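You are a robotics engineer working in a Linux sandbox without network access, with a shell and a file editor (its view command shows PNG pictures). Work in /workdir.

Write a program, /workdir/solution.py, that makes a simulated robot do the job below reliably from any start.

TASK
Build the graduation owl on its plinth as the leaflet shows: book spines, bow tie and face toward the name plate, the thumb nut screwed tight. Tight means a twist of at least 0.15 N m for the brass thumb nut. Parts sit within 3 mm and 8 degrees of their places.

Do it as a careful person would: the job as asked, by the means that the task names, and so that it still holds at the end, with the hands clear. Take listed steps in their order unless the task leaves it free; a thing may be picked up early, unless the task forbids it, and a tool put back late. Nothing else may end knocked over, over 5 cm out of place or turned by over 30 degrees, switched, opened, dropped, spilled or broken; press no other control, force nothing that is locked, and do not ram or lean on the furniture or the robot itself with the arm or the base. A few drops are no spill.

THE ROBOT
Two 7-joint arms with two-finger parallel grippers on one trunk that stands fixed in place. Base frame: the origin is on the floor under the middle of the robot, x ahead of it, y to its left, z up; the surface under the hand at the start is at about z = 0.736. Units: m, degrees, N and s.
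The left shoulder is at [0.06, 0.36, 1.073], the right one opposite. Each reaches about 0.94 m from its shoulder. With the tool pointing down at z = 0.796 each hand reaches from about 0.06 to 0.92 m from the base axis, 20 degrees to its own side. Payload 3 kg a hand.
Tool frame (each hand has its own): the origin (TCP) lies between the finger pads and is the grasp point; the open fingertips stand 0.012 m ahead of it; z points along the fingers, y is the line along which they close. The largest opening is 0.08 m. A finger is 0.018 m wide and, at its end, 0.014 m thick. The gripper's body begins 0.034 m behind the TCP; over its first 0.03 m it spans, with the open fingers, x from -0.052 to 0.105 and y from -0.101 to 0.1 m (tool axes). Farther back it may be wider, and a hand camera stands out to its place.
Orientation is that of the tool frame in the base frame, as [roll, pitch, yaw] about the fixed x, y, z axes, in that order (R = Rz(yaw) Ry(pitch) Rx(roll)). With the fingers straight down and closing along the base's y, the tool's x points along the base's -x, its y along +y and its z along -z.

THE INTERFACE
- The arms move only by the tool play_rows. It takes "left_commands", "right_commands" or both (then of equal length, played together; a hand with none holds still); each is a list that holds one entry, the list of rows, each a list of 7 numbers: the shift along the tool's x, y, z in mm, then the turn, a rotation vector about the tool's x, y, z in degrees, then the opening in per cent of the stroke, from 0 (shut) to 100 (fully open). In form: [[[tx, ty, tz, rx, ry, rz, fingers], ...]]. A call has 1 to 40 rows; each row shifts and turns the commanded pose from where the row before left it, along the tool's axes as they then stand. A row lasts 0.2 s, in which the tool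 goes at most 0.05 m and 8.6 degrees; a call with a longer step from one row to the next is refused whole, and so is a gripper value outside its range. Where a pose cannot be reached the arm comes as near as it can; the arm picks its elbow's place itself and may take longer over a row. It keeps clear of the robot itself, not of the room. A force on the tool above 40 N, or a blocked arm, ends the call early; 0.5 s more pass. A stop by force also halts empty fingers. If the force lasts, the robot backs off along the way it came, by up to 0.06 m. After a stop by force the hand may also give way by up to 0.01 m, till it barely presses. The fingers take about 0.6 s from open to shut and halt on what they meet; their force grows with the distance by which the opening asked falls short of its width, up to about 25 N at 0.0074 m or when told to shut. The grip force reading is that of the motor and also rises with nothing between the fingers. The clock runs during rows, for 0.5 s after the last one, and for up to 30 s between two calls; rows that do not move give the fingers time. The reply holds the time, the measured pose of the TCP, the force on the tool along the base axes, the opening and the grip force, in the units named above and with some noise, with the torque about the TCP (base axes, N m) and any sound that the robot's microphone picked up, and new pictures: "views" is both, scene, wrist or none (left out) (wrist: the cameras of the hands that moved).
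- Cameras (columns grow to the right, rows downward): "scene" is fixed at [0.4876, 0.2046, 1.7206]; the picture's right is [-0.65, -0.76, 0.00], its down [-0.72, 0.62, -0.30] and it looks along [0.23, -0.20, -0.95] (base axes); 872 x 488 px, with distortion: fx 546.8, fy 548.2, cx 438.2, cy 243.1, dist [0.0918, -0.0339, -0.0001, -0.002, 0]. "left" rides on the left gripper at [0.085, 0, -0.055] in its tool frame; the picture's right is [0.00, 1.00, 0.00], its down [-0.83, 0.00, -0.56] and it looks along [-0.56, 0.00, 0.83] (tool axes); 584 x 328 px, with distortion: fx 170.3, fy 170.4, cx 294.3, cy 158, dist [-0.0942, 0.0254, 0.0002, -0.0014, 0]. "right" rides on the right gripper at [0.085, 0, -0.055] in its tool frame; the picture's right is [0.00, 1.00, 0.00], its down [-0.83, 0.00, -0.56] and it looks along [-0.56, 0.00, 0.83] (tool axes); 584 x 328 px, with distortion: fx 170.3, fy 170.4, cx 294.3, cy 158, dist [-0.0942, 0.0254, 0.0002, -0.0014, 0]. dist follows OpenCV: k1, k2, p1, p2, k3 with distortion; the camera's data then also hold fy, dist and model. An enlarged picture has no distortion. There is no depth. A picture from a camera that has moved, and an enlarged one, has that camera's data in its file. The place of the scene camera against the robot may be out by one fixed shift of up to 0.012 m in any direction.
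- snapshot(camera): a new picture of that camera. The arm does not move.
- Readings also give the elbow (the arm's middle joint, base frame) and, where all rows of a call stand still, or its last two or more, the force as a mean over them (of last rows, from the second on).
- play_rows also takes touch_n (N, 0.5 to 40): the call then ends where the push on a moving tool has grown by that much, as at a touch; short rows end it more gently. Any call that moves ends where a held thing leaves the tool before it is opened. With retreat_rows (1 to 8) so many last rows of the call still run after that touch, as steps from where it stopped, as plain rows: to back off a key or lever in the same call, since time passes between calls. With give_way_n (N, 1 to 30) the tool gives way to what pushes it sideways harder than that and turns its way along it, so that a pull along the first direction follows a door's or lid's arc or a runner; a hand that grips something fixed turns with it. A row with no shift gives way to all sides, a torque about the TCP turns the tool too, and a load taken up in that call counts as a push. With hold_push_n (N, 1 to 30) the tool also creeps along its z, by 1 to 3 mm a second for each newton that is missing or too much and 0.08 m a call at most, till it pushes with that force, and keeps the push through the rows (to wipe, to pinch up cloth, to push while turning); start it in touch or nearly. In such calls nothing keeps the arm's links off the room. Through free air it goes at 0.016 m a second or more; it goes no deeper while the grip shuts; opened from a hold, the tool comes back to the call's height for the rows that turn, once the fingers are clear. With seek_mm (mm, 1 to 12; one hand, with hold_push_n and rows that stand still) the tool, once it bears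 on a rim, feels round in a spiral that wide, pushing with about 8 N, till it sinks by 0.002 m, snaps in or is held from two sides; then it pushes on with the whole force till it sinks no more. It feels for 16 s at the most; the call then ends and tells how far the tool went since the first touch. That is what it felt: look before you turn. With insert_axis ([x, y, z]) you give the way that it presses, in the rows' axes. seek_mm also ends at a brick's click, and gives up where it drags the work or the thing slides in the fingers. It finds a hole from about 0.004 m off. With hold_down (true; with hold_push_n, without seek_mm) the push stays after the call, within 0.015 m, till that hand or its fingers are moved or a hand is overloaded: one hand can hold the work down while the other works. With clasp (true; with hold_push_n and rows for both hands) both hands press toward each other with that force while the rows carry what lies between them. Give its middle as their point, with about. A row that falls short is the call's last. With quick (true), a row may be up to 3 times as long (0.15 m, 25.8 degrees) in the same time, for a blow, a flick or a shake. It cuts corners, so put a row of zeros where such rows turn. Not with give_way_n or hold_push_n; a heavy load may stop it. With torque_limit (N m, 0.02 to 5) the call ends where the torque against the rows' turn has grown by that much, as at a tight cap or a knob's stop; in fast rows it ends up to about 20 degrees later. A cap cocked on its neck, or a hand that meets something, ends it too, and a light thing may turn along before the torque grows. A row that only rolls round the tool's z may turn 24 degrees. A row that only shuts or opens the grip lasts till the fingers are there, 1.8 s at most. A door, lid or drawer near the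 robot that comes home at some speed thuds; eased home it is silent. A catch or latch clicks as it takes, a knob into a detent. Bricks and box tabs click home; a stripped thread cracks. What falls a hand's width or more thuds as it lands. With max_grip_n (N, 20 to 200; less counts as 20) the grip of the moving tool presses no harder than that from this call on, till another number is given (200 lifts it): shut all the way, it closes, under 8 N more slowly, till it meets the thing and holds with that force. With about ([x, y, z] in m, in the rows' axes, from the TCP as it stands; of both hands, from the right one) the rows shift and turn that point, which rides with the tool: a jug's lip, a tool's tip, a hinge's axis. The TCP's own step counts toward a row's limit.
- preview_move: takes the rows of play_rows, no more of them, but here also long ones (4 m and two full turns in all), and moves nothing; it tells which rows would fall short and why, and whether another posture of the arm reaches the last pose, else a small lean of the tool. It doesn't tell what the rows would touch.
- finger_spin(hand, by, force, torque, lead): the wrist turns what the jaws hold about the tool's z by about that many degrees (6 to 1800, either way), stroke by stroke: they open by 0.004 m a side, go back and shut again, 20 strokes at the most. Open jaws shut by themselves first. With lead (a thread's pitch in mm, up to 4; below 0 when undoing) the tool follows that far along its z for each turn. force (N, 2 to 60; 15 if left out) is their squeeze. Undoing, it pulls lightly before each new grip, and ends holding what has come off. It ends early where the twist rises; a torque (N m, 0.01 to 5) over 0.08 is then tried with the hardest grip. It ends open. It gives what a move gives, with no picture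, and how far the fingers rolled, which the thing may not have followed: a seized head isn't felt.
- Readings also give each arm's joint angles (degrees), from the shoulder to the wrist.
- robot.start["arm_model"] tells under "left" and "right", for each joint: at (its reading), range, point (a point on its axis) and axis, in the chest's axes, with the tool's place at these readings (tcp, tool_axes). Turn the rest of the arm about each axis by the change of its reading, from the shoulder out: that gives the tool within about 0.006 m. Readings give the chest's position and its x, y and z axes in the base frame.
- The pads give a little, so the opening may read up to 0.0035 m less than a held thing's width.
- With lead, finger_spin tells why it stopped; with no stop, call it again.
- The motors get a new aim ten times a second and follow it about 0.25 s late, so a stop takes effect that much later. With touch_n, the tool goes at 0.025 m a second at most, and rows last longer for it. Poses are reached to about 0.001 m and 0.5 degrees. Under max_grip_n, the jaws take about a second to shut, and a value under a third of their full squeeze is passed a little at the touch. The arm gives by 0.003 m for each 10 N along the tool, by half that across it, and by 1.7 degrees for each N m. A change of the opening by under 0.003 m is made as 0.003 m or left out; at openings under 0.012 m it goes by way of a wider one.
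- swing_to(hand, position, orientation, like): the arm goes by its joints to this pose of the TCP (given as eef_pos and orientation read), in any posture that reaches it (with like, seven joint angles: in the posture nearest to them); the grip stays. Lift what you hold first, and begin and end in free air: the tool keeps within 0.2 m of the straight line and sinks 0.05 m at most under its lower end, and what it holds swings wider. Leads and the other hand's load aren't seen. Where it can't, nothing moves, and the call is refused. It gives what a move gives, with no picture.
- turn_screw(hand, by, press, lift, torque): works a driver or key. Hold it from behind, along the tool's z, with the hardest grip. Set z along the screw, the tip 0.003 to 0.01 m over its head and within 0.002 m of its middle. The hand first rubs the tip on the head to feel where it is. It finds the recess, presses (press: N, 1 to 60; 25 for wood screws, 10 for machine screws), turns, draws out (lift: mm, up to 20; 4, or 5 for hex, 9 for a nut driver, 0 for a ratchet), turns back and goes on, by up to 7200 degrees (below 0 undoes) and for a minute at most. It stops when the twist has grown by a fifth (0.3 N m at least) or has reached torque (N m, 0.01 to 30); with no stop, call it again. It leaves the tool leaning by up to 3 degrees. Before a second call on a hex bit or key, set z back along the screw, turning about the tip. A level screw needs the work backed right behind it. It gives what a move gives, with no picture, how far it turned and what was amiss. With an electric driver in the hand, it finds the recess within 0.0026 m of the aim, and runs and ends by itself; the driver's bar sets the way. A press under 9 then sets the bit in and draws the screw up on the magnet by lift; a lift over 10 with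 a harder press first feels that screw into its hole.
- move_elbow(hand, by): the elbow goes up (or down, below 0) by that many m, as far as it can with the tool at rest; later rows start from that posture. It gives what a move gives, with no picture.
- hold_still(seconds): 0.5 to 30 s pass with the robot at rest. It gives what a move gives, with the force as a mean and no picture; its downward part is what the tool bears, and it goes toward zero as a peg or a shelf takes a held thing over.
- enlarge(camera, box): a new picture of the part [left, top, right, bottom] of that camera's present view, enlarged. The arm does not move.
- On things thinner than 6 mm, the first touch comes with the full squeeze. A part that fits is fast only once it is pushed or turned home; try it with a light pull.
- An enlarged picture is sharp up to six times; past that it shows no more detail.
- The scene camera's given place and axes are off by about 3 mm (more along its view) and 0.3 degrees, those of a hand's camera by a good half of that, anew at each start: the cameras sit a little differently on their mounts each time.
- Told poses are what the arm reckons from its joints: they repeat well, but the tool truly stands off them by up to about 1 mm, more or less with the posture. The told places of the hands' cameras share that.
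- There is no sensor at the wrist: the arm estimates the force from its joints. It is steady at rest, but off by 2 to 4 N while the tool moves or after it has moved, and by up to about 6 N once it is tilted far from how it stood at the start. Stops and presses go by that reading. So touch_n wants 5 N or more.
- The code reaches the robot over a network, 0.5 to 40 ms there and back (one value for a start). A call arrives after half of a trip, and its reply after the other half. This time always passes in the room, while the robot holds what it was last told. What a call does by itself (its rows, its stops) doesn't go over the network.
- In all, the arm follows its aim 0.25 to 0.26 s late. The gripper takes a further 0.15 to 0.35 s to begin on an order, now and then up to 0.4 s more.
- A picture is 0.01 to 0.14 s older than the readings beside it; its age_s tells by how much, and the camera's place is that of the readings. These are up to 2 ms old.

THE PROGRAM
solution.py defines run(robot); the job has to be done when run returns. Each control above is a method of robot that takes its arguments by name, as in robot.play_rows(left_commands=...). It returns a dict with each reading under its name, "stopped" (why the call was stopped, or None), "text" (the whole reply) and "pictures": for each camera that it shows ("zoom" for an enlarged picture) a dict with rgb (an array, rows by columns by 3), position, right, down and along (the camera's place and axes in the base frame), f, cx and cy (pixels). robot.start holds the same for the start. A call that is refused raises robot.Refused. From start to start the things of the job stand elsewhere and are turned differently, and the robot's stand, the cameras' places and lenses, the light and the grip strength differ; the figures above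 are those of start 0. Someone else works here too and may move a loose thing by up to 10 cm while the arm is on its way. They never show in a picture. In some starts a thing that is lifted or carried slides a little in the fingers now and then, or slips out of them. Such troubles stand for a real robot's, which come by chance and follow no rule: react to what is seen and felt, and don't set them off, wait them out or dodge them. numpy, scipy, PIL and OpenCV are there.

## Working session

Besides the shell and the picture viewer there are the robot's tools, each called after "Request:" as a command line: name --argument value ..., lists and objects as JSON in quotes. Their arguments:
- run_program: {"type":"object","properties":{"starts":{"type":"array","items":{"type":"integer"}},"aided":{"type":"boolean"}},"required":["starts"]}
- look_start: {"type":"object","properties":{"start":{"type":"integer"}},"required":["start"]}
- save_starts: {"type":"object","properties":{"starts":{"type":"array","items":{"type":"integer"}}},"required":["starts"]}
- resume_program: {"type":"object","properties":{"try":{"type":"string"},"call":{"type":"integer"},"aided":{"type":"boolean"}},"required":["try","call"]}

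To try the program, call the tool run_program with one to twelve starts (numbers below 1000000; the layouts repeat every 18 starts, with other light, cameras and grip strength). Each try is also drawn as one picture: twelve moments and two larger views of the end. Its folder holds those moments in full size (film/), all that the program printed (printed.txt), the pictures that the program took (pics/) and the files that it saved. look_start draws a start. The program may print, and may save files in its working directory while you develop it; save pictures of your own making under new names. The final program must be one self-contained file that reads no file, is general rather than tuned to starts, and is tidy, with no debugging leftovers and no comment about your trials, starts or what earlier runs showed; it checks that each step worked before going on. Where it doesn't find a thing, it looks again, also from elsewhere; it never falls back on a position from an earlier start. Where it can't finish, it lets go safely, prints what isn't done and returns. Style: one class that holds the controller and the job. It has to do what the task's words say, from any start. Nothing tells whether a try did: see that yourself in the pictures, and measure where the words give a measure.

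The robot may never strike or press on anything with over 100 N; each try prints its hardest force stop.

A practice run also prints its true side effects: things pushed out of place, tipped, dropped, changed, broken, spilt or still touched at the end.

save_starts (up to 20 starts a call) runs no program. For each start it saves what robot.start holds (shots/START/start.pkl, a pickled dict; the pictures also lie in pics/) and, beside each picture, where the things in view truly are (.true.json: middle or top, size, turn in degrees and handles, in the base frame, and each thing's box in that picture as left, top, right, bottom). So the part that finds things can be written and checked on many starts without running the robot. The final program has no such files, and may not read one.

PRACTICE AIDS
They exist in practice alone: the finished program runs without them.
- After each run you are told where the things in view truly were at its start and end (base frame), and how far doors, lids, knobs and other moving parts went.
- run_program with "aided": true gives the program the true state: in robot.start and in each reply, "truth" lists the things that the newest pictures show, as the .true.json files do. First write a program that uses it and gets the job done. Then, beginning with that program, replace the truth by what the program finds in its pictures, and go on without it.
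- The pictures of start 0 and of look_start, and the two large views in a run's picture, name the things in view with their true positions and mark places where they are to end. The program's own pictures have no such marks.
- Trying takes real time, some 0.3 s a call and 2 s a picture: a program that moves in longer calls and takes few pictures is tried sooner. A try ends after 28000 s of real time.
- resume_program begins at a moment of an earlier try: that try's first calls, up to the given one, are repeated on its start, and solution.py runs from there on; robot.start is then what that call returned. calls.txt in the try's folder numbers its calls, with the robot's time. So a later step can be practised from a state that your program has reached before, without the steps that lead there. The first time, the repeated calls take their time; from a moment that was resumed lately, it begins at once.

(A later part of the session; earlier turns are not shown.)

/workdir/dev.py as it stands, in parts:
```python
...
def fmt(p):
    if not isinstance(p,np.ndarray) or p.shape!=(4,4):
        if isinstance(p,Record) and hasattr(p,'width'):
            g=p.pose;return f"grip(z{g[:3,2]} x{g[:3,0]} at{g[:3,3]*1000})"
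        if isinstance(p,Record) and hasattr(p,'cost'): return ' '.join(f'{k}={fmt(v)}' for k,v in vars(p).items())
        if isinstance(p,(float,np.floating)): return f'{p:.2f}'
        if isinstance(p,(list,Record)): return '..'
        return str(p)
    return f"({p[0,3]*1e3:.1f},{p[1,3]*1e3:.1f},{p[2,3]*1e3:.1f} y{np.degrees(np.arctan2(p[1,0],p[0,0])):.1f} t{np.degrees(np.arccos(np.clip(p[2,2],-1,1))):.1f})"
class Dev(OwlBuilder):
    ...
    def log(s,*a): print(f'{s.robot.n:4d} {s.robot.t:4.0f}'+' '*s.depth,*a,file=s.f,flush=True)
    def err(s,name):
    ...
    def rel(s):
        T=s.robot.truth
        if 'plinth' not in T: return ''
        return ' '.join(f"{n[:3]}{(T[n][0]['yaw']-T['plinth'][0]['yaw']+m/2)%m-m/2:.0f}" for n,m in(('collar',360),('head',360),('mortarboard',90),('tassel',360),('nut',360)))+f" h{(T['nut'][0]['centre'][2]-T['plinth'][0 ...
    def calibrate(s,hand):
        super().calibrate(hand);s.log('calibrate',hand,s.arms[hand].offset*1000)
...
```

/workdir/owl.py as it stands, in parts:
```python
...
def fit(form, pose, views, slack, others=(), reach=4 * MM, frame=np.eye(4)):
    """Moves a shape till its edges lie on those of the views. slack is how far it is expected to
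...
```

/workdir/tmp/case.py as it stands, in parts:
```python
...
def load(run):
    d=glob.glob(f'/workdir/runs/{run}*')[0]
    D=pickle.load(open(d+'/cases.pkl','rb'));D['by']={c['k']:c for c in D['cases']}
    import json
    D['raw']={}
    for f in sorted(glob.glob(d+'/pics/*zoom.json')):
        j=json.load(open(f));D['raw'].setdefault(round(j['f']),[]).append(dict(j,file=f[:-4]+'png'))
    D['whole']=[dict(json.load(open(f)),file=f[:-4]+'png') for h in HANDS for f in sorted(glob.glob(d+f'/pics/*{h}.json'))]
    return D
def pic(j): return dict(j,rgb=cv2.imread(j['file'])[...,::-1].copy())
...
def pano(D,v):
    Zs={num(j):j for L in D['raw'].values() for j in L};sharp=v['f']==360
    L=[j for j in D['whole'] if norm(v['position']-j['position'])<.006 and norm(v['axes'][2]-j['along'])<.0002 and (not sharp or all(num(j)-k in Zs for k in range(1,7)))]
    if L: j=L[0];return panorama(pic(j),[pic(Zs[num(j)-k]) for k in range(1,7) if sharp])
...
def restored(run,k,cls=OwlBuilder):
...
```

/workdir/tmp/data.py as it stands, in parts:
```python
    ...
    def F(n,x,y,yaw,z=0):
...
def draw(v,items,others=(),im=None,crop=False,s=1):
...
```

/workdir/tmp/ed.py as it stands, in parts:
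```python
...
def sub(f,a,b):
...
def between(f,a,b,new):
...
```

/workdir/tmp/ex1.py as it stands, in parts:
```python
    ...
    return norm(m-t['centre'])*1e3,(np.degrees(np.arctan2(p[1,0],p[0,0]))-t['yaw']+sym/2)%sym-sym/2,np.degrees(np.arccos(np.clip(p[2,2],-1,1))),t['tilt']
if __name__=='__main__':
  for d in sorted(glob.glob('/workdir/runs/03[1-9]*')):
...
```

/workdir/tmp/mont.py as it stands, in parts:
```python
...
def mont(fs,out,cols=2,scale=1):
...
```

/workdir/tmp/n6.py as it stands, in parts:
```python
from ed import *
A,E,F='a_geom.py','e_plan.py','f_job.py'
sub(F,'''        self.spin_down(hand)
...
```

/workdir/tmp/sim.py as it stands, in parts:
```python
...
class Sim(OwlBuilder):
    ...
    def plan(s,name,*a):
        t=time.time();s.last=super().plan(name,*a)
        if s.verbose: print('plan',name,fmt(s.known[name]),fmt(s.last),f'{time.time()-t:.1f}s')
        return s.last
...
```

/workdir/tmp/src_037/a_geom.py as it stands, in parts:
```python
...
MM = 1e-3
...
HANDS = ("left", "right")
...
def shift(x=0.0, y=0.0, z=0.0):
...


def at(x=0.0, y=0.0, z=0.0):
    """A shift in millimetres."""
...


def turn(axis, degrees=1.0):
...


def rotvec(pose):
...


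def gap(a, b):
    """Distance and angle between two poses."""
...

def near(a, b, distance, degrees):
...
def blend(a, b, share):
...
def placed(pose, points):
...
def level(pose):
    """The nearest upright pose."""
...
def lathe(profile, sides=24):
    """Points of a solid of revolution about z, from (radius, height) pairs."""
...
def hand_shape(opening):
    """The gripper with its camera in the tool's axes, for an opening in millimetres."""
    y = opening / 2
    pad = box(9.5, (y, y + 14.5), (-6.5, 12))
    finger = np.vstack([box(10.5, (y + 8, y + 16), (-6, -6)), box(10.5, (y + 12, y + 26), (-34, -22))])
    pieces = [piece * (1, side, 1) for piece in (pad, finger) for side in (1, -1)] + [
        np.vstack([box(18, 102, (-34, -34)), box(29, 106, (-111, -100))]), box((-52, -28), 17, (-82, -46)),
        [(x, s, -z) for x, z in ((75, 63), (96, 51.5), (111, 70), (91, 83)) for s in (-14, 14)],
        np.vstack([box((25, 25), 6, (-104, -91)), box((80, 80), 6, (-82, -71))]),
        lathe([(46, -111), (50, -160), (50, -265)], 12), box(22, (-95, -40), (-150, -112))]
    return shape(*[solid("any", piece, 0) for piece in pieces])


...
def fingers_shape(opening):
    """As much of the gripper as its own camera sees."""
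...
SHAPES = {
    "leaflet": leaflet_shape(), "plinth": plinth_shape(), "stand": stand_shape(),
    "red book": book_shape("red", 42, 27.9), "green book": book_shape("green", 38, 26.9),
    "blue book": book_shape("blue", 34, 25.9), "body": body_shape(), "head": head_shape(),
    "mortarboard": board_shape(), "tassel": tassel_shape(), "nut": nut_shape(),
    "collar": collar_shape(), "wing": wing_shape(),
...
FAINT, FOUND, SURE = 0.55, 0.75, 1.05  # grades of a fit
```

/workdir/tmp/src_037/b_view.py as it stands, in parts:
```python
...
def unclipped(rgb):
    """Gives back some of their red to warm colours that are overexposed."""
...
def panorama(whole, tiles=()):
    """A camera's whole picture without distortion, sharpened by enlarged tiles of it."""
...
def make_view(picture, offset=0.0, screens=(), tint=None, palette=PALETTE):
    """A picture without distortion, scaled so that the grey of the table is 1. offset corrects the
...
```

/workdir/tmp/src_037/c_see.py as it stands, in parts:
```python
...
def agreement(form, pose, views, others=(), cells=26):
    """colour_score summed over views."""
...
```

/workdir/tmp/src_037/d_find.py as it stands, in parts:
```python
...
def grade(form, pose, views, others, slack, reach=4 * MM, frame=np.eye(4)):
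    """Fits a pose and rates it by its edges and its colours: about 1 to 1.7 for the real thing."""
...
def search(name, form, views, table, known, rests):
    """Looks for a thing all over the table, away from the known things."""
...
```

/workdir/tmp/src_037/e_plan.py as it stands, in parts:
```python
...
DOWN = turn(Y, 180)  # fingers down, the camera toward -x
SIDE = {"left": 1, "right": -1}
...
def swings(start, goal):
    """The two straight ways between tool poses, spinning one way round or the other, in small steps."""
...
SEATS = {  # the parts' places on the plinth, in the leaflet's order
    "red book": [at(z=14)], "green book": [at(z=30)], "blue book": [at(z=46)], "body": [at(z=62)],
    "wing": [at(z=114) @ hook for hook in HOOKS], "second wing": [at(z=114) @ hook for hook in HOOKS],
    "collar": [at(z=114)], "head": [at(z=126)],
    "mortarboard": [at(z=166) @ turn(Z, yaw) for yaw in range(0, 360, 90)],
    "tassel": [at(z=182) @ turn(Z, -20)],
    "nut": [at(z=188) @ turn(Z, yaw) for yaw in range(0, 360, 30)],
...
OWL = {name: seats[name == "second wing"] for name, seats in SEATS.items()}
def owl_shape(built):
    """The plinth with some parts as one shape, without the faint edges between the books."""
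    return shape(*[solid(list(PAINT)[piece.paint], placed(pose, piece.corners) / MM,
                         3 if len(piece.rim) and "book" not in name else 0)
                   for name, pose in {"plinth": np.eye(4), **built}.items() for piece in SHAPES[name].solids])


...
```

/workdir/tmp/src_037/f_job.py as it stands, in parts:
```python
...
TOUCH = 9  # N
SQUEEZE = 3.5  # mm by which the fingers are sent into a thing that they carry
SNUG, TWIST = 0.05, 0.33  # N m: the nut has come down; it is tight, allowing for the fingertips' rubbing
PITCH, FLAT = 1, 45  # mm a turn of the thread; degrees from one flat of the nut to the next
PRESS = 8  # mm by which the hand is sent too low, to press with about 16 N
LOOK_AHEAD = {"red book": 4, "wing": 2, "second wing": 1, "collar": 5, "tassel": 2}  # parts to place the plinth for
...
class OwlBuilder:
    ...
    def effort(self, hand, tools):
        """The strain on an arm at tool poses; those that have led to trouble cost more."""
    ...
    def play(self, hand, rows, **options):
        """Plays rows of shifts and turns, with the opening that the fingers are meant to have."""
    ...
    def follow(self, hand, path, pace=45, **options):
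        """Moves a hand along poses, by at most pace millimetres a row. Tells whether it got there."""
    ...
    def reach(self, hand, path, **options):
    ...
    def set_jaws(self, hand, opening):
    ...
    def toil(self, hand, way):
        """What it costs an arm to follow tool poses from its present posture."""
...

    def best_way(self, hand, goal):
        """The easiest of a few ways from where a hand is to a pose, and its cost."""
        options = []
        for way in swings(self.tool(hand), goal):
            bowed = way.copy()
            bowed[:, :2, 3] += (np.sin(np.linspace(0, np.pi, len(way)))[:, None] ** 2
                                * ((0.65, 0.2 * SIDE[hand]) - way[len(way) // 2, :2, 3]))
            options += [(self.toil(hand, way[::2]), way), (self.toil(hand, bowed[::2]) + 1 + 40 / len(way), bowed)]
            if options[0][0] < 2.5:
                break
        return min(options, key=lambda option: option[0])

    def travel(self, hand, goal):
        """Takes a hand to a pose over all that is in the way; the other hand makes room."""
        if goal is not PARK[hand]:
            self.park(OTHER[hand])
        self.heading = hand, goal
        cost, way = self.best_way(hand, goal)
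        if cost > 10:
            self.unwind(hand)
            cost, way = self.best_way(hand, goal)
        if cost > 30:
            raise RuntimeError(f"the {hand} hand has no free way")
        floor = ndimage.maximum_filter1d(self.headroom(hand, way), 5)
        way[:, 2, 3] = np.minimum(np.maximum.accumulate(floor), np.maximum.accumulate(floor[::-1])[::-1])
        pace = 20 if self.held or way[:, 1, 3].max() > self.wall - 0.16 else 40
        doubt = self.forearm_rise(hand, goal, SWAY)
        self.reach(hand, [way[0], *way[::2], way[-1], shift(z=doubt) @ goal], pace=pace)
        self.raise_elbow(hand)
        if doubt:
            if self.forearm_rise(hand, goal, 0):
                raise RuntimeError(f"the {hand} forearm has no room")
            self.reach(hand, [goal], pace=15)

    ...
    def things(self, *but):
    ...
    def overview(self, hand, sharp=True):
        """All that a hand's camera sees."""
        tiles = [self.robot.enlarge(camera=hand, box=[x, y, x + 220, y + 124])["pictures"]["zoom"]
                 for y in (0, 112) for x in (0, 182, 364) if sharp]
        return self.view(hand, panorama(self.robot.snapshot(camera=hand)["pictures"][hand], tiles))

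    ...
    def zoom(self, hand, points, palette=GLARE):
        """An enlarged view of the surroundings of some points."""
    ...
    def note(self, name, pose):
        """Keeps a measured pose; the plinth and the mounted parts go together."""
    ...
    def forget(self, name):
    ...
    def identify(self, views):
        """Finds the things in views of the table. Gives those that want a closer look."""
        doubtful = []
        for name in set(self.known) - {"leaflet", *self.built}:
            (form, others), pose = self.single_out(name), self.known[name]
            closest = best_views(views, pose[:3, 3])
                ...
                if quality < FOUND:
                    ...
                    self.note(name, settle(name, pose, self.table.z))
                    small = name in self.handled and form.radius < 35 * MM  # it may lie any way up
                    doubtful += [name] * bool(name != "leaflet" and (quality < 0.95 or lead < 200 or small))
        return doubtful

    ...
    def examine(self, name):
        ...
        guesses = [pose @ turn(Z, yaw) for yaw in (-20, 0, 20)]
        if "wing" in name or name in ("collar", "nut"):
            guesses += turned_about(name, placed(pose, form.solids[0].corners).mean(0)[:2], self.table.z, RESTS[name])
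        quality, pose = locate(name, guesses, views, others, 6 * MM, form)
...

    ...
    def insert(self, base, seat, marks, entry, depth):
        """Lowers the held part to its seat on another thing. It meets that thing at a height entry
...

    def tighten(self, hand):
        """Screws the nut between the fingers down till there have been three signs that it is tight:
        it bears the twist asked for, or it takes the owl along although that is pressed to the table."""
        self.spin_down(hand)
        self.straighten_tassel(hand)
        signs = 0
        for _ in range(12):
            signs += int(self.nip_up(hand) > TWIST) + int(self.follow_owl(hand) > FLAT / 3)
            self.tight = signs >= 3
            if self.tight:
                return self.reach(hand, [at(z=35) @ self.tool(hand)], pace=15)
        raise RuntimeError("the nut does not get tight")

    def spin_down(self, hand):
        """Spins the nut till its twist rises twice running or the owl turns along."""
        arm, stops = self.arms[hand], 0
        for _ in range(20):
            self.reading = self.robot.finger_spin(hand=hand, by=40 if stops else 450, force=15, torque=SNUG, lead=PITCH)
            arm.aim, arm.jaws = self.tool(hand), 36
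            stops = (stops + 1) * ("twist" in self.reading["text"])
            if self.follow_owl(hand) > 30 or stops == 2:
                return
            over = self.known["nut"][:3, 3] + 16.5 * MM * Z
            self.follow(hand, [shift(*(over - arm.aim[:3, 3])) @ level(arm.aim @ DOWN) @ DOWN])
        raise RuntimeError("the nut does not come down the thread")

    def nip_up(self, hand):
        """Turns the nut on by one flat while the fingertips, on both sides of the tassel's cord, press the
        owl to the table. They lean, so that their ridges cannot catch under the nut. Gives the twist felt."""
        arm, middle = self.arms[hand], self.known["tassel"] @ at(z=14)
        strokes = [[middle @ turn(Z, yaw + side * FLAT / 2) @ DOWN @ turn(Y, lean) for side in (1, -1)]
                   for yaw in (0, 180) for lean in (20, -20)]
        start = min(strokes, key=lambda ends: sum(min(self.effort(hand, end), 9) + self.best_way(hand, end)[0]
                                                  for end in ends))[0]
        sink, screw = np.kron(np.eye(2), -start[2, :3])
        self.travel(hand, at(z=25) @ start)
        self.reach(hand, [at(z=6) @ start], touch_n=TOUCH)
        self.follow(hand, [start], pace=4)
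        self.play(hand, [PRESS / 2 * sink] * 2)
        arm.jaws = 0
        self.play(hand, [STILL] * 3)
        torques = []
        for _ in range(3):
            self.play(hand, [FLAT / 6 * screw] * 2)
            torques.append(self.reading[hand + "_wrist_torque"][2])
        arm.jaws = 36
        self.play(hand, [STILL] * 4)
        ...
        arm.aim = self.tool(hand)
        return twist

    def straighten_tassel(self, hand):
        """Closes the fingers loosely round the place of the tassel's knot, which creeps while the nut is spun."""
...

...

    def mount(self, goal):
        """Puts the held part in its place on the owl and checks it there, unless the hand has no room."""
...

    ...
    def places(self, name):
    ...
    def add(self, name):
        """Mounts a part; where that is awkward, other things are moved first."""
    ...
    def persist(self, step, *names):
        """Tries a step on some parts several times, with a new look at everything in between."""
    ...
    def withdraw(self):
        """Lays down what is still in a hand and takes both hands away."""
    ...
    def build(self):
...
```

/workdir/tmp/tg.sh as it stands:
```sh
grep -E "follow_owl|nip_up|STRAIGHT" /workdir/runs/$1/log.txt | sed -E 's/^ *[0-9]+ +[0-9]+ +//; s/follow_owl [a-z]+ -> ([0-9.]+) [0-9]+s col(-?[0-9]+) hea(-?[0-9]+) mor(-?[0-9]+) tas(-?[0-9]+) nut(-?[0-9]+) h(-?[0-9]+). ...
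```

```bash
cd /workdir/tmp; cat > n7.py <<'E'
from ed import *
f='f_job.py'
sub('a_geom.py','lathe([(46, -111), (50, -160), (50, -265)], 12)','lathe([(46, -111), (58, -165), (56, -265)], 12)')
sub('e_plan.py','''    "tassel": [at(z=182) @ turn(Z, -20)],''','''    "tassel": [at(z=182) @ turn(Z, -18.5)],  # the nut takes it on to -20''')
sub(f,'SNUG, TWIST = 0.05, 0.33  # N m: the nut has come down; it is tight, allowing for the fingertips\' rubbing',
 'SNUG, TWIST = 0.05, 0.2  # N m: the nut has come down; it is tight, with a margin')
sub(f,'PRESS = 8 ','KNOT, KNOB = at(46.5, 0, 3), at(z=22.5)  # the tassel\'s knot, and the grip on the nut over its ring\nPRESS = 8 ')
between(f,'    def tighten(','    def nip_up(','''    def tighten(self, hand):
        """Screws the nut between the fingers down, with the tassel in its place. It is tight once it has twice
        running borne the twist asked for without following: it forces the jaws apart or takes the owl along."""
        for tolerance in (3.5, 4, 5, 6.5):
            self.spin_down(hand)
            self.straddle(hand, KNOB)
            self.follow_owl(hand)
            if near(self.built["tassel"], OWL["tassel"], 5 * MM, tolerance):
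                break
            self.spin(hand, by=-150, lead=-PITCH)
            self.straighten_tassel(hand)
            self.straddle(hand, KNOB)
        else:
            raise RuntimeError("the tassel does not stay in its place")
        signs = 0
        for _ in range(14):
            twist, spread = self.nip_up(hand)
            signs = (signs + 1) * ((self.follow_owl(hand) > FLAT / 3 or spread > 0.8) and twist > TWIST)
            self.tight = signs == 2
            if self.tight:
                return self.reach(hand, [at(z=35) @ self.tool(hand)], pace=15)
        raise RuntimeError("the nut does not get tight")

    def spin(self, hand, **how):
        self.reading = self.robot.finger_spin(hand=hand, force=15, **how)
        self.arms[hand].aim, self.arms[hand].jaws = self.tool(hand), 36

    def spin_down(self, hand):
        """Spins the nut till its twist rises twice running or the owl turns along."""
        arm, stops = self.arms[hand], 0
        for _ in range(20):
            self.spin(hand, by=40 if stops else 450, torque=SNUG, lead=PITCH)
            stops = (stops + 1) * ("twist" in self.reading["text"])
            if self.follow_owl(hand) > 30 or stops == 2:
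                return
            over = (self.known["tassel"] @ KNOB - arm.aim)[:3, 3]
            self.follow(hand, [shift(*over) @ level(arm.aim @ DOWN) @ DOWN])
        raise RuntimeError("the nut does not come down the thread")

''')
sub(f,'''so that their ridges cannot catch under the nut. Gives the twist felt."""''','''so that their ridges cannot catch under the nut. Gives the twist felt
        and the millimetres by which the jaws moved."""''')
sub(f,'''        torques = []
        for _ in range(3):
            self.play(hand, [FLAT / 6 * screw] * 2)
            torques.append(self.reading[hand + "_wrist_torque"][2])
''','''        torques, openings = [], []
        for _ in range(5):
            self.play(hand, [FLAT / 10 * screw] * 2)
            torques.append(self.reading[hand + "_wrist_torque"][2])
            openings.append(self.opening(hand))
''')
sub(f,'''        return twist
''','''        return twist, np.ptp(openings)
''')
between(f,'    def straighten_tassel(','    def mount(','''    def straddle(self, hand, place):
        """Brings the open fingers down on both sides of a place on the tassel."""
        tools = [self.known["tassel"] @ place @ turn(Z, yaw) @ DOWN for yaw in (0, 180)]
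        tool = min(tools, key=lambda tool: min(self.effort(hand, tool), 9) + self.best_way(hand, tool)[0])
        self.travel(hand, at(z=30) @ tool)
        self.reach(hand, [tool], touch_n=TOUCH)

    def straighten_tassel(self, hand):
        """Leads the tassel back to its place, with its knot loosely between the fingers."""
        self.straddle(hand, at(3, 0, 4) @ KNOT)
        for opening in (20, 12):
            self.set_jaws(hand, opening)
        start, goal = self.known["tassel"], self.places("tassel")[0]
        self.reach(hand, [blend(start, goal, share / 4) @ inv(start) @ self.arms[hand].aim for share in range(5)], pace=2)
        self.set_jaws(hand, 36)
        self.note("tassel", goal)

    def follow_owl(self, hand):
        """Measures the owl and its tassel anew under a hand at the nut. Gives the degrees that the owl has turned."""
        before, tassel, nut = self.known["plinth"], self.known["tassel"], [(SHAPES["nut"], self.known["nut"])]
        views = [self.overview(hand, sharp=False), self.zoom(hand, placed(tassel, lathe([(50, 0)]) * MM))]
        swing = max(range(-180, 180, 4), key=lambda yaw: agreement(SHAPES["tassel"], tassel @ turn(Z, yaw), views, nut,
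                                                                   50)[0] / MM ** 2 - abs(yaw) / 3)
        guesses = [before @ turn(Z, swing + yaw) for yaw in range(-88, 90, 4)]
        guess = max(guesses, key=lambda pose: agreement(self.owl, pose, views, nut, 50)[0])
        self.note("plinth", level(fit(self.owl, guess, views, (4, 4, 0.1, 0.1, 0.1, 5), nut, 6 * MM)[0]))
        self.known["nut"] = self.known["plinth"] @ OWL["nut"]
        tassel = shift(*(self.known["tassel"] - tassel)[:3, 3]) @ level(tassel) @ turn(Z, swing)
        quality, seen = grade(SHAPES["tassel"], tassel, views, self.things("tassel"), (2, 2, 1, 0.1, 0.1, 4))
        if quality > FOUND:
            x, y, _ = (inv(tassel) @ seen @ KNOT)[:3, 3]
            self.note("tassel", tassel @ turn(Z, np.degrees(np.arctan2(y, x))))
        return gap(before, self.known["plinth"])[1]

''')
sub(f,'''                    small = name in self.handled and form.radius < 35 * MM  # it may lie any way up
                    doubtful += [name] * bool(name != "leaflet" and (quality < 0.95 or lead < 200 or small))''',
'''                    fallen = name in self.handled and name in SEATS  # it may lie any way up
                    doubtful += [name] * bool(name != "leaflet" and (quality < 0.95 or lead < 200 or fallen))''')
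sub(f,'''        if "wing" in name or name in ("collar", "nut"):
            guesses +=''','''        if name in SEATS and "book" not in name:
            guesses +=''')
between(f,'    def best_way(','    def travel(','''    def best_way(self, hand, goal):
        """The easiest of a few ways from where a hand is to a pose, and its cost. A plinth had better stay upright."""
        options, frames = [], [np.eye(4)]
        if self.held and (self.held.hand, self.held.name) == (hand, "plinth"):
            frames.insert(0, turn(rotvec(self.held.pose @ DOWN)))
        for rank, frame in enumerate(frames):
            for way in swings(self.tool(hand) @ frame, goal @ frame):
                way, bowed = way @ frame.T, way @ frame.T
                bowed[:, :2, 3] += (np.sin(np.linspace(0, np.pi, len(way)))[:, None] ** 2
                                    * ((0.65, 0.2 * SIDE[hand]) - way[len(way) // 2, :2, 3]))
                options += [(self.toil(hand, path[::2]) + 3 * rank + extra, path)
                            for path, extra in ((way, 0), (bowed, 1 + 40 / len(way)))]
                if options[0][0] < 2.5:
                    return options[0]
        return min(options, key=lambda option: option[0])

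''')
build()
os.chdir('/workdir')
sub('dev.py',"        if isinstance(p,(list,Record)): return '..'","        if isinstance(p,tuple): return '/'.join(map(fmt,p))\n        if isinstance(p,(list,Record)): return '..'")
sub('dev.py',"+s.err('plinth')\n","+f\"T{rotvec(s.built['tassel'])[2]:.0f} \"+s.err('plinth')\n")
sub('tmp/tg.sh','h(-?[0-9]+).*/o\\1,m\\4,t\\5,n\\6,h\\7/','h(-?[0-9]+) T(-?[0-9]+).*/o\\1,t\\5(\\8),n\\6,h\\7/')
sub('tmp/tg.sh','-> (-?[0-9.]+).*/N','-> (-?[0-9.\\/]+).*/N')
E
python3 n7.py; cd ..; cat > solution.py <<'E'
import sys; sys.path.insert(0,'/workdir')
import dev, owl
from dev import *
def job(s):
    for hh in HANDS: s.arms[hh].aim=s.tool(hh)
    s.forget('nut');s.handled.add('nut');s.persist(s.add,'nut');s.withdraw()
def run(robot): dev.run(robot,job,'/workdir/runs/037_start1009/state476.pkl')
E
```

```text
(no output)
```

```bash
cd /workdir/tmp; export OMP_NUM_THREADS=1; nohup python3 sim.py plain 1 > sim_plain.txt 2>&1 &
sleep 1; echo started
```

```text
started
```

Request:
resume_program --try "037_start1009" --call 500 --aided true

```text
start 1009: the program ran to its end; ended at 1560 s after 222 calls; force stops 0; side effects: none; picture: runs/041_start1009/film.png
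truly, at the start (base frame, m): owl plinth middle [0.763, -0.004, 0.838], turned -94.0 degrees; red wooden book middle [0.643, 0.145, 0.748], turned -93.0 degrees; green wooden book middle [0.63, 0.04, 0.748], turned -137.0 degrees; blue wooden book middle [0.732, 0.127, 0.748], turned 101.0 degrees; owl body middle [0.822, 0.158, 0.766], turned -12.0 degrees; owl wing middle [0.845, -0.07, 0.763], turned 77.0 degrees; owl wing middle [0.689, 0.209, 0.763], turned 39.0 degrees; bow tie collar middle [0.629, -0.238, 0.746], turned -156.0 degrees; owl head middle [0.847, 0.25, 0.76], turned 83.0 degrees; mortarboard middle [0.811, -0.125, 0.748], turned -105.0 degrees; gold tassel middle [0.652, -0.115, 0.776], turned -122.0 degrees; brass thumb nut middle [0.841, 0.081, 0.747], turned -54.0 degrees; wing stand middle [0.622, -0.096, 0.769], turned -122.0 degrees; crayon box middle [0.569, -0.372, 0.753], turned -97.0 degrees; raisin box middle [0.562, -0.467, 0.753], turned -94.0 degrees
truly, at the end (base frame, m): owl plinth middle [0.699, 0.012, 0.838], turned 43.0 degrees; red wooden book middle [0.699, 0.012, 0.762], turned 44.0 degrees; green wooden book middle [0.699, 0.012, 0.778], turned 42.0 degrees; blue wooden book middle [0.698, 0.012, 0.794], turned 42.0 degrees; owl body middle [0.699, 0.012, 0.828], turned 42.0 degrees; owl wing middle [0.68, -0.004, 0.833], turned -138.0 degrees; owl wing middle [0.717, 0.029, 0.833], turned 42.0 degrees; bow tie collar middle [0.704, 0.007, 0.859], turned 41.0 degrees; owl head middle [0.701, 0.01, 0.885], turned 41.0 degrees; mortarboard middle [0.699, 0.012, 0.913], turned -49.0 degrees; gold tassel middle [0.715, 0.027, 0.911], turned 44.0 degrees; brass thumb nut middle [0.699, 0.012, 0.935], turned -43.0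 degrees; crayon box middle [0.569, -0.372, 0.753], turned -97.0 degrees; raisin box middle [0.562, -0.467, 0.753], turned -94.0 degrees; sticker box middle [0.556, -0.561, 0.753], turned -91.0 degrees
```

```bash
cd /workdir; d=$(ls -t runs | head -1); echo $d; sh tmp/tg.sh $d; grep "RAISED\|FAILED\|finger_spin" runs/$d/log.txt | cut -c1-200; cut -c1-200 tmp/sim_plain.txt
```

```text
041_start1009
o2,t3(2),n75,h102 o0,t3(3),n148,h101 o0,t3(3),n59,h100 o24,t3(-20),n149,h99 o24,t3(3),n80,h99 o0,t3(3),n39,h99 o22,t3(-19),n165,h98 o22,t3(3),n176,h97 o6,t2(2),n130,h97 o0,t2(2),n123,h97 o23,t2(-20),n123,h97 N0.28/0.00 o24,t3(2),n81,h97 N0.13/0.00 o0,t2(2),n46,h97 N0.32/0.00 o0,t2(2),n1,h97 N0.23/0.00 o0,t1(2),n-43,h97 N0.53/0.00 o0,t1(1),n-86,h97 N0.62/1.30 o1,t1(2),n-87,h97 N0.31/1.60 o19,t1(-21),n-86,h97 

  77  940    follow FAILED left (691.6,9.9,947.6 y149.8 t179.7) aim (691.6,9.7,946.8 y149.9 t179.7) [24.8, 38.2, 5.6, 81.2, -4.2, 61.1, 1.0] [-2.1, 0.6, 1.2]
  78 1008    !! finger_spin ['fingers rolled: 402.0', 'strokes: 10'] [5.3, 43.2, 32.7, 80.0, -24.7, 63.9, -149.3]
  82 1077    !! finger_spin ['fingers rolled: 287.0', 'strokes: 9'] [6.5, 42.7, 30.8, 80.6, -23.1, 62.7, -136.7]
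  86 1135    !! finger_spin ['fingers rolled: 450.0', 'strokes: 7'] [3.4, 44.5, 35.5, 79.8, -26.9, 64.5, -164.1]
  90 1201    !! finger_spin ['fingers rolled: 271.0', 'strokes: 8'] [13.7, 40.3, 20.8, 81.1, -15.7, 61.3, -79.5]
  94 1223    !! finger_spin ['fingers rolled: 84.0', 'strokes: 3', 'stopped: the twist at the wrist rose to the torque asked for'] [3.8, 43.8, 34.7, 80.6, -26.2, 63.5, -157.4]
  98 1234    !! finger_spin ['fingers rolled: 40.0', 'strokes: 1'] [0.0, 46.4, 40.9, 79.5, -31.4, 65.8, -195.3]
 102 1299    !! finger_spin ['fingers rolled: 238.0', 'strokes: 7'] [13.1, 40.4, 21.2, 80.9, -14.6, 61.4, -79.4]
 106 1370    !! finger_spin ['fingers rolled: 357.0', 'strokes: 10'] [6.7, 42.8, 30.4, 80.3, -22.4, 63.2, -132.0]
 110 1390    !! finger_spin ['fingers rolled: 38.0', 'strokes: 2', 'stopped: the twist at the wrist rose to the torque asked for'] [7.9, 42.4, 28.7, 79.9, -21.3, 63.1, -123.7]
 114 1406    !! finger_spin ['fingers rolled: 0.0', 'strokes: 2', 'stopped: the twist at the wrist rose to the torque asked for'] [7.9, 42.5, 28.8, 80.0, -21.4, 63.0, -124.2]
0 95s pli0_(657.5,85.0,733.7 y30.0 t0.0) red14_ red2 gre4 blu21_ blu3 bod2 pli0_(735.0,117.5,733.7 y90.0 t0.0) win16h win4 sec18h sec3 col2 hea16_ hea5 mor1 tas3 nut11_ nut0
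1 122s red18_ red3 gre14_ gre1 blu19_ blu1 bod4 win2 pli1_(770.0,152.5,736.5 y-120.0 t0.0) sec37h sec6 pli0_(622.5,195.0,736.5 y-150.0 t0.0) col3 hea3 mor2 tas3 nut18_ nut5
2 58s red13 gre5 blu9 bod2 pli0_(687.5,177.5,741.8 y-105.0 t0.0) win15~ win0 sec3 pli0_(757.5,317.5,741.8 y-75.0 t0.0) col2 hea2 mor3 tas2 nut13_ nut2
3 57s red15_ red3 gre1 blu14_ blu1 bod3 win15h win3 sec10ASIDE[ 0.9 -0.   0.4] pli1_(775.8,75.3,743.5 y-105.0 t0.0) sec1 col6 hea1 mor6 tas3 nut5
4 35s red4 gre13_ gre2 blu5 bod3 win3 sec16h sec3 pli1_(590.0,55.0,737.6 y-165.0 t0.0) col9 hea1 mor2 tas3 nut20_ nut0
5 34s red15_ red4 gre15_ gre4 blu9 bod1 pli1_(786.3,188.9,736.5 y75.0 t0.0) win3 sec3 pli0_(775.0,242.5,736.5 y90.0 t0.0) col7 hea6 mor2 tas2 nut0
6 99s pli2_(860.0,-105.0,743.6 y-105.0 t0.0) red40_ red29 gre29_ gre12 blu45_ blu26_ blu8 bod15_ bod4 pli2_(765.0,112.5,743.6 y-90.0 t0.0) win12 mor0_ sec32h sec12 col7 hea9 mor3 tas2 nut11_ nut0
7 55s red16_ red5 gre3 blu15 bod5 pli1_(722.5,357.5,739.6 y-120.0 t0.0) win17h win5 sec16~ sec2 col10 hea5 mor11 tas3 nut0
8 65s pli1_(778.1,118.2,743.4 y105.0 t0.0) red2 gre13 blu2 bod2 pli0_(737.5,237.5,743.4 y90.0 t0.0) win20h win2 sec15h sec2 pli0_(780.0,340.0,743.4 y180.0 t0.0) col1 hea3 mor7 tas2 nut15_ nut0
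9 49s red16_ red4 gre16_ gre4 blu13 bod4 pli0_(727.5,195.0,742.6 y75.0 t0.0) win5 sec16h sec3 col8 hea4 mor2 tas2 nut0
10 63s red3 gre15 blu20_ blu2 bod4 win14~ win0 sec26h sec7 col17_ col0 hea5 mor0 tas15 nut3
11 60s red7 gre16_ gre5 blu16 bod4 pli0_(660.0,75.0,746.1 y90.0 t0.0) win17h win4 sec5 col4 hea11 mor0 tas2 nut0
12 41s red8 gre5 blu14 bod3 pli0_(700.0,294.6,740.3 y-90.0 t0.0) win1 sec22~ sec1 pli0_(655.0,360.0,740.3 y45.0 t0.0) hea5_ col7 hea1 mor0 tas3 nut0
13 83s pli0_(709.3,84.0,738.1 y75.0 t0.0) red3 gre8 blu7 bod3 win32h win4 sec47h sec20~ sec4 pli0_(640.0,307.5,738.1 y165.0 t0.0) col3 hea1 mor14_ mor0 tas7 nut16_ nut0
14 41s pli0_(790.0,290.0,752.5 y75.0 t0.0) red8 gre13_ gre2 blu21_ blu0 bod3 win6 sec18h sec6 col9 hea5 mor0 tas3 nut2
15 50s red7 gre3 blu17_ blu5 bod2 pli1_(752.5,26.1,732.9 y-90.0 t0.0) win12 sec15~ sec1 col3 hea7 mor0 tas8 nut16_ nut1
16 25s red3 gre4 blu14 bod3 pli1_(772.5,185.0,745.7 y75.0 t0.0) win16~ win1 sec26ASIDE[ 0.9 -0.   0.4] sec3 pli0_(665.0,62.5,745.7 y-30.0 t0.0) col3 hea3 mor0 tas2 nut2
17 47s pli1_(756.0,45.0,747.9 y90.0 t0.0) red4 gre7 blu11 bod1 pli1_(660.0,270.0,747.9 y90.0 t0.0) win9 sec35h sec3 col14_ col3 hea5 mor0 tas3 nut14_ nut1
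19 143s pli1_(762.1,-4.8,732.0 y-150.0 t0.0) red19_ red3 gre17_ gre4 blu8 bod2 pli1_(692.5,10.0,732.0 y60.0 t0.0) win3 sec51h sec20h sec6 col3 hea4 mor0 tas3 nut19_ nut0
25 65s red16_ red5 gre3 blu15 bod5 pli1_(720.0,352.5,745.1 y-120.0 t0.0) win16h win4 sec16~ sec2 col14 hea2 mor11 tas3 nut0
30 43s red5 gre4 blu14 bod3 pli0_(678.5,294.2,744.5 y90.0 t0.0) win2 sec10 pli0_(652.5,360.0,744.5 y90.0 t0.0) hea7_ col7 hea2 mor0 tas3 nut0
100 86s red3 gre17_ gre2 blu20_ blu6 bod4 win14~ win0 sec30h sec11 pli0_(660.0,105.0,733.0 y-75.0 t0.0) col11 hea2 mor2 tas2 nut2
101 88s red7_ red5 gre17_ gre6 blu16 bod4 pli0_(660.0,155.0,742.0 y-75.0 t0.0) win5 sec16h sec4 pli0_(660.0,82.5,742.0 y30.0 t0.0) col8 hea1 mor0 tas3 nut0
103 98s pli0_(731.2,82.8,743.7 y75.0 t0.0) red3 gre9 blu8 bod3 win31h win3 sec46h sec17~ sec0 pli0_(642.5,305.0,743.7 y165.0 t0.0) col1 hea1 mor14_ mor0 tas8 nut16_ nut0
104 63s pli1_(842.5,297.5,733.0 y60.0 t0.0) red15_ red3 gre15_ gre4 blu23_ blu1 bod9 pli1_(780.0,192.5,733.0 y75.0 t0.0) win16 sec4 col6 hea4 mor1 tas2 nut0
105 106s red7 gre3 blu17_ blu5 bod2 pli1_(753.2,26.1,739.7 y-90.0 t0.0) win12 sec15~ sec1 col3 hea7 mor0 tas15 nut16_ nut1
```

```bash
cd /workdir/tmp; cat > fo.py <<'E'
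from case import *
import json,re,sys
def replay(run,staterun=None,save=False):
    b=restored(staterun or run,-1);d=f'/workdir/runs/{run}'
    rows=[l for l in open(d+'/log.txt') if 'follow_owl' in l and '->' in l];h=re.search(r'follow_owl (\w+)',rows[0]).group(1)
    calls=[l.split() for l in open(d+'/calls.txt') if l[0].isdigit()]
    off=int(calls[-1][0])-int(open(d+'/log.txt').readlines()[-1].split()[0])
    files=sorted(glob.glob(d+'/pics/*.json'),key=lambda f:int(f.split('/')[-1].split('_')[0]));files=[f for f in files if '.true' not in f]
    pc=[int(c[0]) for c in calls if c[-1] in('snapshot','enlarge')];F=dict(zip(pc[::-1],files[::-1]))
    P=lambda f:pic(dict(json.load(open(f)),file=f[:-4]+'png'))
    b.owl=owl_shape(b.built);b.known['nut']=b.known['plinth']@OWL['nut'];a=b.arms[h];out=[];ims=[]
    for l in rows:
        n=int(l.split()[0])+off;w,z=P(F[n-1]),P(F[n])
        cam=np.eye(4);cam[:3]=np.transpose([w[k] for k in ("right","down","along","position")]);tool=cam@inv(a.mount)
        mk=lambda p,pal:make_view(p,tool[:3,:3]@a.offset,[(fingers_shape(34),tool)],a.tint,pal)
        V=[mk(panorama(w),PALETTE),mk(dict(z,rgb=unclipped(z['rgb'])),GLARE)]
        b.overview=lambda *x,**k:V[0];b.zoom=lambda *x,**k:V[1];t=time.time()
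        o=b.follow_owl(h);T=int(re.search(r'tas(-?\d+)',l).group(1));M=int(re.search(r'mor(-?\d+)',l).group(1))
        out.append(f"o{o:.0f}:{rotvec(b.built['tassel'])[2]-T:.1f}")
        if save: ims+=[draw(v,[(b.owl,b.known['plinth']),(SHAPES['tassel'],b.known['tassel'])]) for v in V]
    print(run,' '.join(out),f'{time.time()-t:.1f}s',flush=True);return ims
if __name__=='__main__':
    ims=replay('041_start1009','037_start1009',True)
    mont([cv2.resize(i,(584,300)) for k in(2,3,10) for i in ims[2*k:2*k+2]],'m.jpg',2)
    if len(sys.argv)>1:
        for s in (1008,1009,1010,1014,1015): replay(f'037_start{s}')
E
cat > n8.py <<'E'
from ed import *
sub('e_plan.py','''    """The plinth with some parts as one shape, without the faint edges between the books."""''','''    """The plinth with some parts as one shape, without the faint edges between the books and the loose tassel."""''')
sub('e_plan.py','''                   for name, pose in {"plinth": np.eye(4), **built}.items() for piece in SHAPES[name].solids])''','''                   for name, pose in {"plinth": np.eye(4), **built}.items() if name != "tassel"
                   for piece in SHAPES[name].solids])''')
build()
E
python3 n8.py; cd /workdir/tmp; OMP_NUM_THREADS=1 python3 fo.py
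```

```text
041_start1009 o3:-0.4 o0:0.1 o0:-0.1 o0:0.8 o0:-0.0 o0:-0.1 o0:-0.1 o0:-0.3 o6:-0.0 o0:-0.0 o0:0.0 o1:-1.1 o0:-0.0 o1:-0.1 o1:0.8 o0:0.2 o1:0.2 o5:0.4 2.8s
```

View /workdir/tmp/m.jpg

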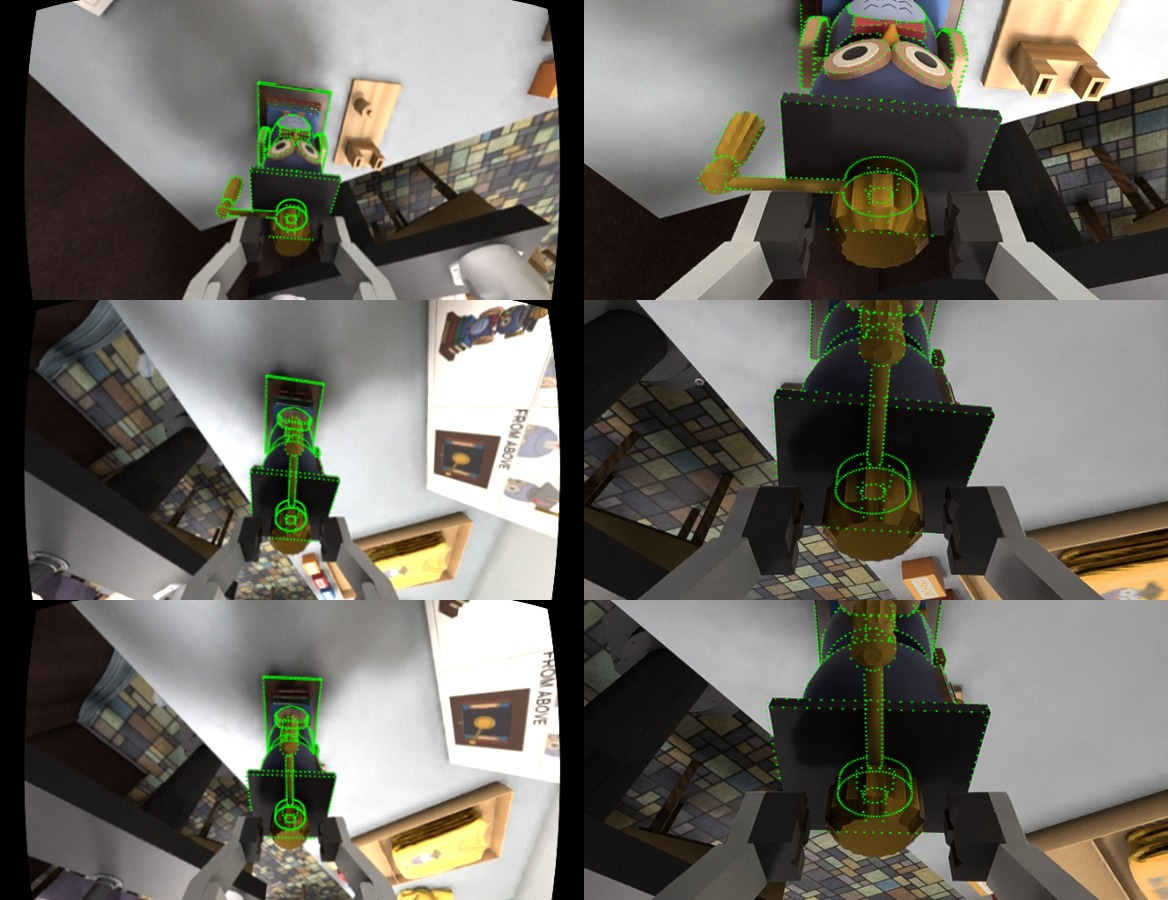

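```bash
cd /workdir/tmp; export OMP_NUM_THREADS=1; (python3 -c "
from fo import *
for s in (1008,1009,1010): replay(f'037_start{s}')" > fo1.txt 2>&1 &); python3 -c "
from fo import *
for s in ('037_start1014','037_start1015','036_start1000','036_start1007'): replay(s)"; cat fo1.txt
```

```text
037_start1014 o9:1.0 o3:4.0 o0:0.6 o1:1.3 o0:0.2 o1:0.2 o2:0.2 o1:2.6 o0:1.4 o0:1.4 o0:-2.4 o0:-0.9 o2:-0.2 o2:0.8 o0:-0.2 o1:0.8 o2:1.7 o1:1.1 o1:1.1 o1:0.9 o1:0.8 2.5s
037_start1015 o0:-0.0 o0:-0.0 o0:-0.5 o0:-4.5 o1:-1.2 o0:-1.2 o0:-1.2 o0:-1.2 o3:-1.2 o0:-1.2 o0:-0.2 o0:-0.2 o0:0.3 o0:1.3 o0:1.3 o0:0.4 o2:1.3 o0:0.1 o33:0.1 2.5s
036_start1000 o4:-0.3 o4:0.7 o4:0.4 o4:1.1 o11:-0.2 o2:1.0 o6:1.3 o0:1.0 o0:0.6 o1:1.0 o0:1.8 o0:1.5 o0:1.4 o0:1.1 o0:1.0 o28:1.2 o0:1.9 o1:1.9 2.6s
036_start1007 o1:1.0 o2:-0.5 o6:-8.5 o12:-8.5 o1:-8.5 o0:-8.5 o0:-0.8 o0:-0.1 o2:2.9 o0:-4.8 o0:-4.8 o0:-4.8 o0:-4.8 o0:-4.8 o2:-4.8 o3:-4.8 o1:-4.8 o1:-4.8 o0:-4.8 o2:-4.8 o1:2.5 o0:2.7 o2:2.7 o1:1.9 o2:0.9 o2:1.4 o21:2.4 o25:3.5 o5:2.9 o1:4.3 2.7s
037_start1008 o4:-0.5 o6:-1.3 o0:4.7 o6:-1.7 o12:-1.1 o4:-0.1 o0:-0.1 o0:2.0 o0:-0.0 o0:-0.0 o0:1.0 o0:1.0 o1:1.0 o1:1.0 o0:-0.0 o0:-0.0 2.6s
037_start1009 o1:-0.6 o0:-0.2 o2:0.6 o1:1.3 o0:2.4 o0:1.4 o0:0.8 o0:0.9 o1:2.6 o1:0.3 o0:2.8 o0:1.9 o0:2.1 o1:2.1 o2:2.8 o1:1.6 o0:3.1 o0:2.0 o0:3.0 o1:1.8 o0:2.3 o1:1.4 o0:2.8 o1:4.4 o0:4.3 2.7s
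037_start1010 o5:-0.3 o3:0.3 o1:-0.8 o3:0.5 o0:0.5 o0:1.5 o0:0.0 o2:2.5 o1:3.0 o0:2.7 o0:1.6 o1:1.4 o4:1.6 o29:2.4 o2:2.0 2.6s
```

```bash
cd /workdir/tmp; cat > n9.py <<'E'
from ed import *
sub('f_job.py','''            self.straddle(hand, KNOB)
            self.follow_owl(hand)
            if near(self.built["tassel"], OWL["tassel"], 5 * MM, tolerance):
                break
''','''            self.straddle(hand, at(25, 0, 55))  # high over the cord, for a free view
            self.follow_owl(hand)
            if near(self.built["tassel"], OWL["tassel"], 5 * MM, tolerance):
                break
            self.straddle(hand, KNOB)
''')
build()
E
python3 n9.py
```

```text
(no output)
```

Request:
resume_program --try "037_start1009" --call 500 --aided true

```text
start 1009: the program ran to its end; ended at 1527 s after 218 calls; force stops 0; side effects: none; picture: runs/042_start1009/film.png
truly, at the start (base frame, m): owl plinth middle [0.763, -0.004, 0.838], turned -94.0 degrees; red wooden book middle [0.643, 0.145, 0.748], turned -93.0 degrees; green wooden book middle [0.63, 0.04, 0.748], turned -137.0 degrees; blue wooden book middle [0.732, 0.127, 0.748], turned 101.0 degrees; owl body middle [0.822, 0.158, 0.766], turned -12.0 degrees; owl wing middle [0.845, -0.07, 0.763], turned 77.0 degrees; owl wing middle [0.689, 0.209, 0.763], turned 39.0 degrees; bow tie collar middle [0.629, -0.238, 0.746], turned -156.0 degrees; owl head middle [0.847, 0.25, 0.76], turned 83.0 degrees; mortarboard middle [0.811, -0.125, 0.748], turned -105.0 degrees; gold tassel middle [0.652, -0.115, 0.776], turned -122.0 degrees; brass thumb nut middle [0.841, 0.081, 0.747], turned -54.0 degrees; wing stand middle [0.622, -0.096, 0.769], turned -122.0 degrees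; crayon box middle [0.569, -0.372, 0.753], turned -97.0 degrees; raisin box middle [0.562, -0.467, 0.753], turned -94.0 degrees
truly, at the end (base frame, m): owl plinth middle [0.697, 0.005, 0.838], turned 48.0 degrees; red wooden book middle [0.697, 0.005, 0.762], turned 49.0 degrees; green wooden book middle [0.697, 0.005, 0.778], turned 47.0 degrees; blue wooden book middle [0.697, 0.005, 0.794], turned 47.0 degrees; owl body middle [0.697, 0.005, 0.828], turned 47.0 degrees; owl wing middle [0.681, -0.014, 0.833], turned -133.0 degrees; owl wing middle [0.714, 0.023, 0.833], turned 47.0 degrees; bow tie collar middle [0.703, 0.0, 0.859], turned 47.0 degrees; owl head middle [0.699, 0.003, 0.885], turned 46.0 degrees; mortarboard middle [0.697, 0.005, 0.913], turned -44.0 degrees; gold tassel middle [0.717, 0.01, 0.911], turned 16.0 degrees; brass thumb nut middle [0.697, 0.005, 0.935], turned 164.0 degrees; crayon box middle [0.569, -0.372, 0.753], turned -97.0 degrees; raisin box middle [0.562, -0.467, 0.753], turned -94.0 degrees; sticker box middle [0.556, -0.561, 0.753], turned -91.0 degrees
```

```bash
cd /workdir; d=$(ls -t runs | head -1); echo $d; sh tmp/tg.sh $d; grep "RAISED\|FAILED\|finger_spin" runs/$d/log.txt | sed 's/\] \[.*//' | cut -c1-170
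```

```text
042_start1009
o21,t3(-20),n-142,h102 o21,t3(1),n128,h100 o21,t3(-20),n37,h99 o21,t2(0),n-60,h98 o0,t2(1),n-27,h97 o0,t2(1),n-30,h97 o0,t2(1),n-30,h97 o0,t-30(-30),n-23,h97 o0,t-30(-30),n-26,h97 o9,t-30(-20),n-26,h97 N0.14/0.00 o0,t-30(-20),n-74,h97 N0.18/0.00 o9,t-31(-31),n-119,h97 N0.28/0.00 o0,t-31(-31),n-165,h97 N0.21/0.00 o0,t-31(-31),n151,h97 N0.42/1.00 o2,t-32(-30),n116,h97 N0.62/1.30 o18,t-32(-20),n116,h97 

  81  941    follow FAILED left (691.8,9.7,947.4 y149.9 t179.9) aim (692.1,9.6,946.9 y149.8 t179.8) [50.5, 41.8, -29.1, 80.7, 21.4, 63.0, -12.2
  82 1008    !! finger_spin ['fingers rolled: 450.0', 'strokes: 9'
  86 1057    !! finger_spin ['fingers rolled: 450.0', 'strokes: 6'
  90 1125    !! finger_spin ['fingers rolled: 450.0', 'strokes: 7'
  94 1197    !! finger_spin ['fingers rolled: 450.0', 'strokes: 9'
  98 1274    !! finger_spin ['fingers rolled: 336.0', 'strokes: 9', 'stopped: the twist at the wrist rose to the torque asked for'
 102 1290    !! finger_spin ['fingers rolled: 2.0', 'strokes: 2', 'stopped: the twist at the wrist rose to the torque asked for'
 111 1332    !! finger_spin ['fingers rolled: -150.0', 'strokes: 3'
 120 1379    !! finger_spin ['fingers rolled: 141.0', 'strokes: 5', 'stopped: the twist at the wrist rose to the torque asked for'
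 124 1394    !! finger_spin ['fingers rolled: 2.0', 'strokes: 2', 'stopped: the twist at the wrist rose to the torque asked for'
```

```bash
cd /workdir; grep -n "finger_spin" runs/042_start1009/calls.txt | tail -5; grep follow_owl runs/042_start1009/log.txt | sed -n 6,8p | cut -c1-200; cat > solution.py <<'E'
import sys; sys.path.insert(0,'/workdir')
import dev, owl
from dev import *
def job(s):
    h='left'
    for hh in HANDS: s.arms[hh].aim=s.tool(hh)
    s.arms[h].jaws=36;s.owl=owl_shape(s.built)
    s.note('plinth',shift(*s.tool(h)[:2,3],s.known['plinth'][2,3])@turn(Z,60));s.known['nut']=s.known['plinth']@OWL['nut']
    s.follow_owl(h)
    def spy(n):
        f=getattr(s,n)
        def g(*a,**k):
            r=f(*a,**k);s.robot.snapshot(camera=h);s.log('SPY',n,a[1:] if n=='set_jaws' else '',s.rel()[:44],f'op{s.opening(h):.1f}',fmt(s.tool(h)));return r
        setattr(s,n,g)
    for n in('spin','straddle','set_jaws','reach'): spy(n)
    s.nip_up=lambda h:(1,1)
    s.tighten(h)
def run(robot): dev.run(robot,job,'/workdir/runs/037_start1009/state476.pkl')
E
```

```text
598:598 1274.3 s finger_spin
602:602 1289.9 s finger_spin
611:611 1332.0 s finger_spin
620:620 1378.6 s finger_spin
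624:624 1393.9 s finger_spin
 104 1290    follow_owl left -> 0.02 3s col0 hea0 mor1 tas2 nut-30 h97 T1 err[0.2 -1.3 -0.1 y0 T0] (692.4,8.2,944.1 y-129.0 t179.9)
 108 1296    follow_owl left -> 0.26 3s col0 hea0 mor1 tas2 nut-30 h97 T1 err[0.2 -1.3 -0.1 y0 T0] (705.5,30.0,976.7 y-120.3 t179.9)
 122 1379    follow_owl left -> 0.47 3s col0 hea-1 mor0 tas-30 nut-23 h97 T-30 err[0.2 0.8 -0.1 y-0 T0] (692.0,8.2,943.2 y76.2 t179.9)
```

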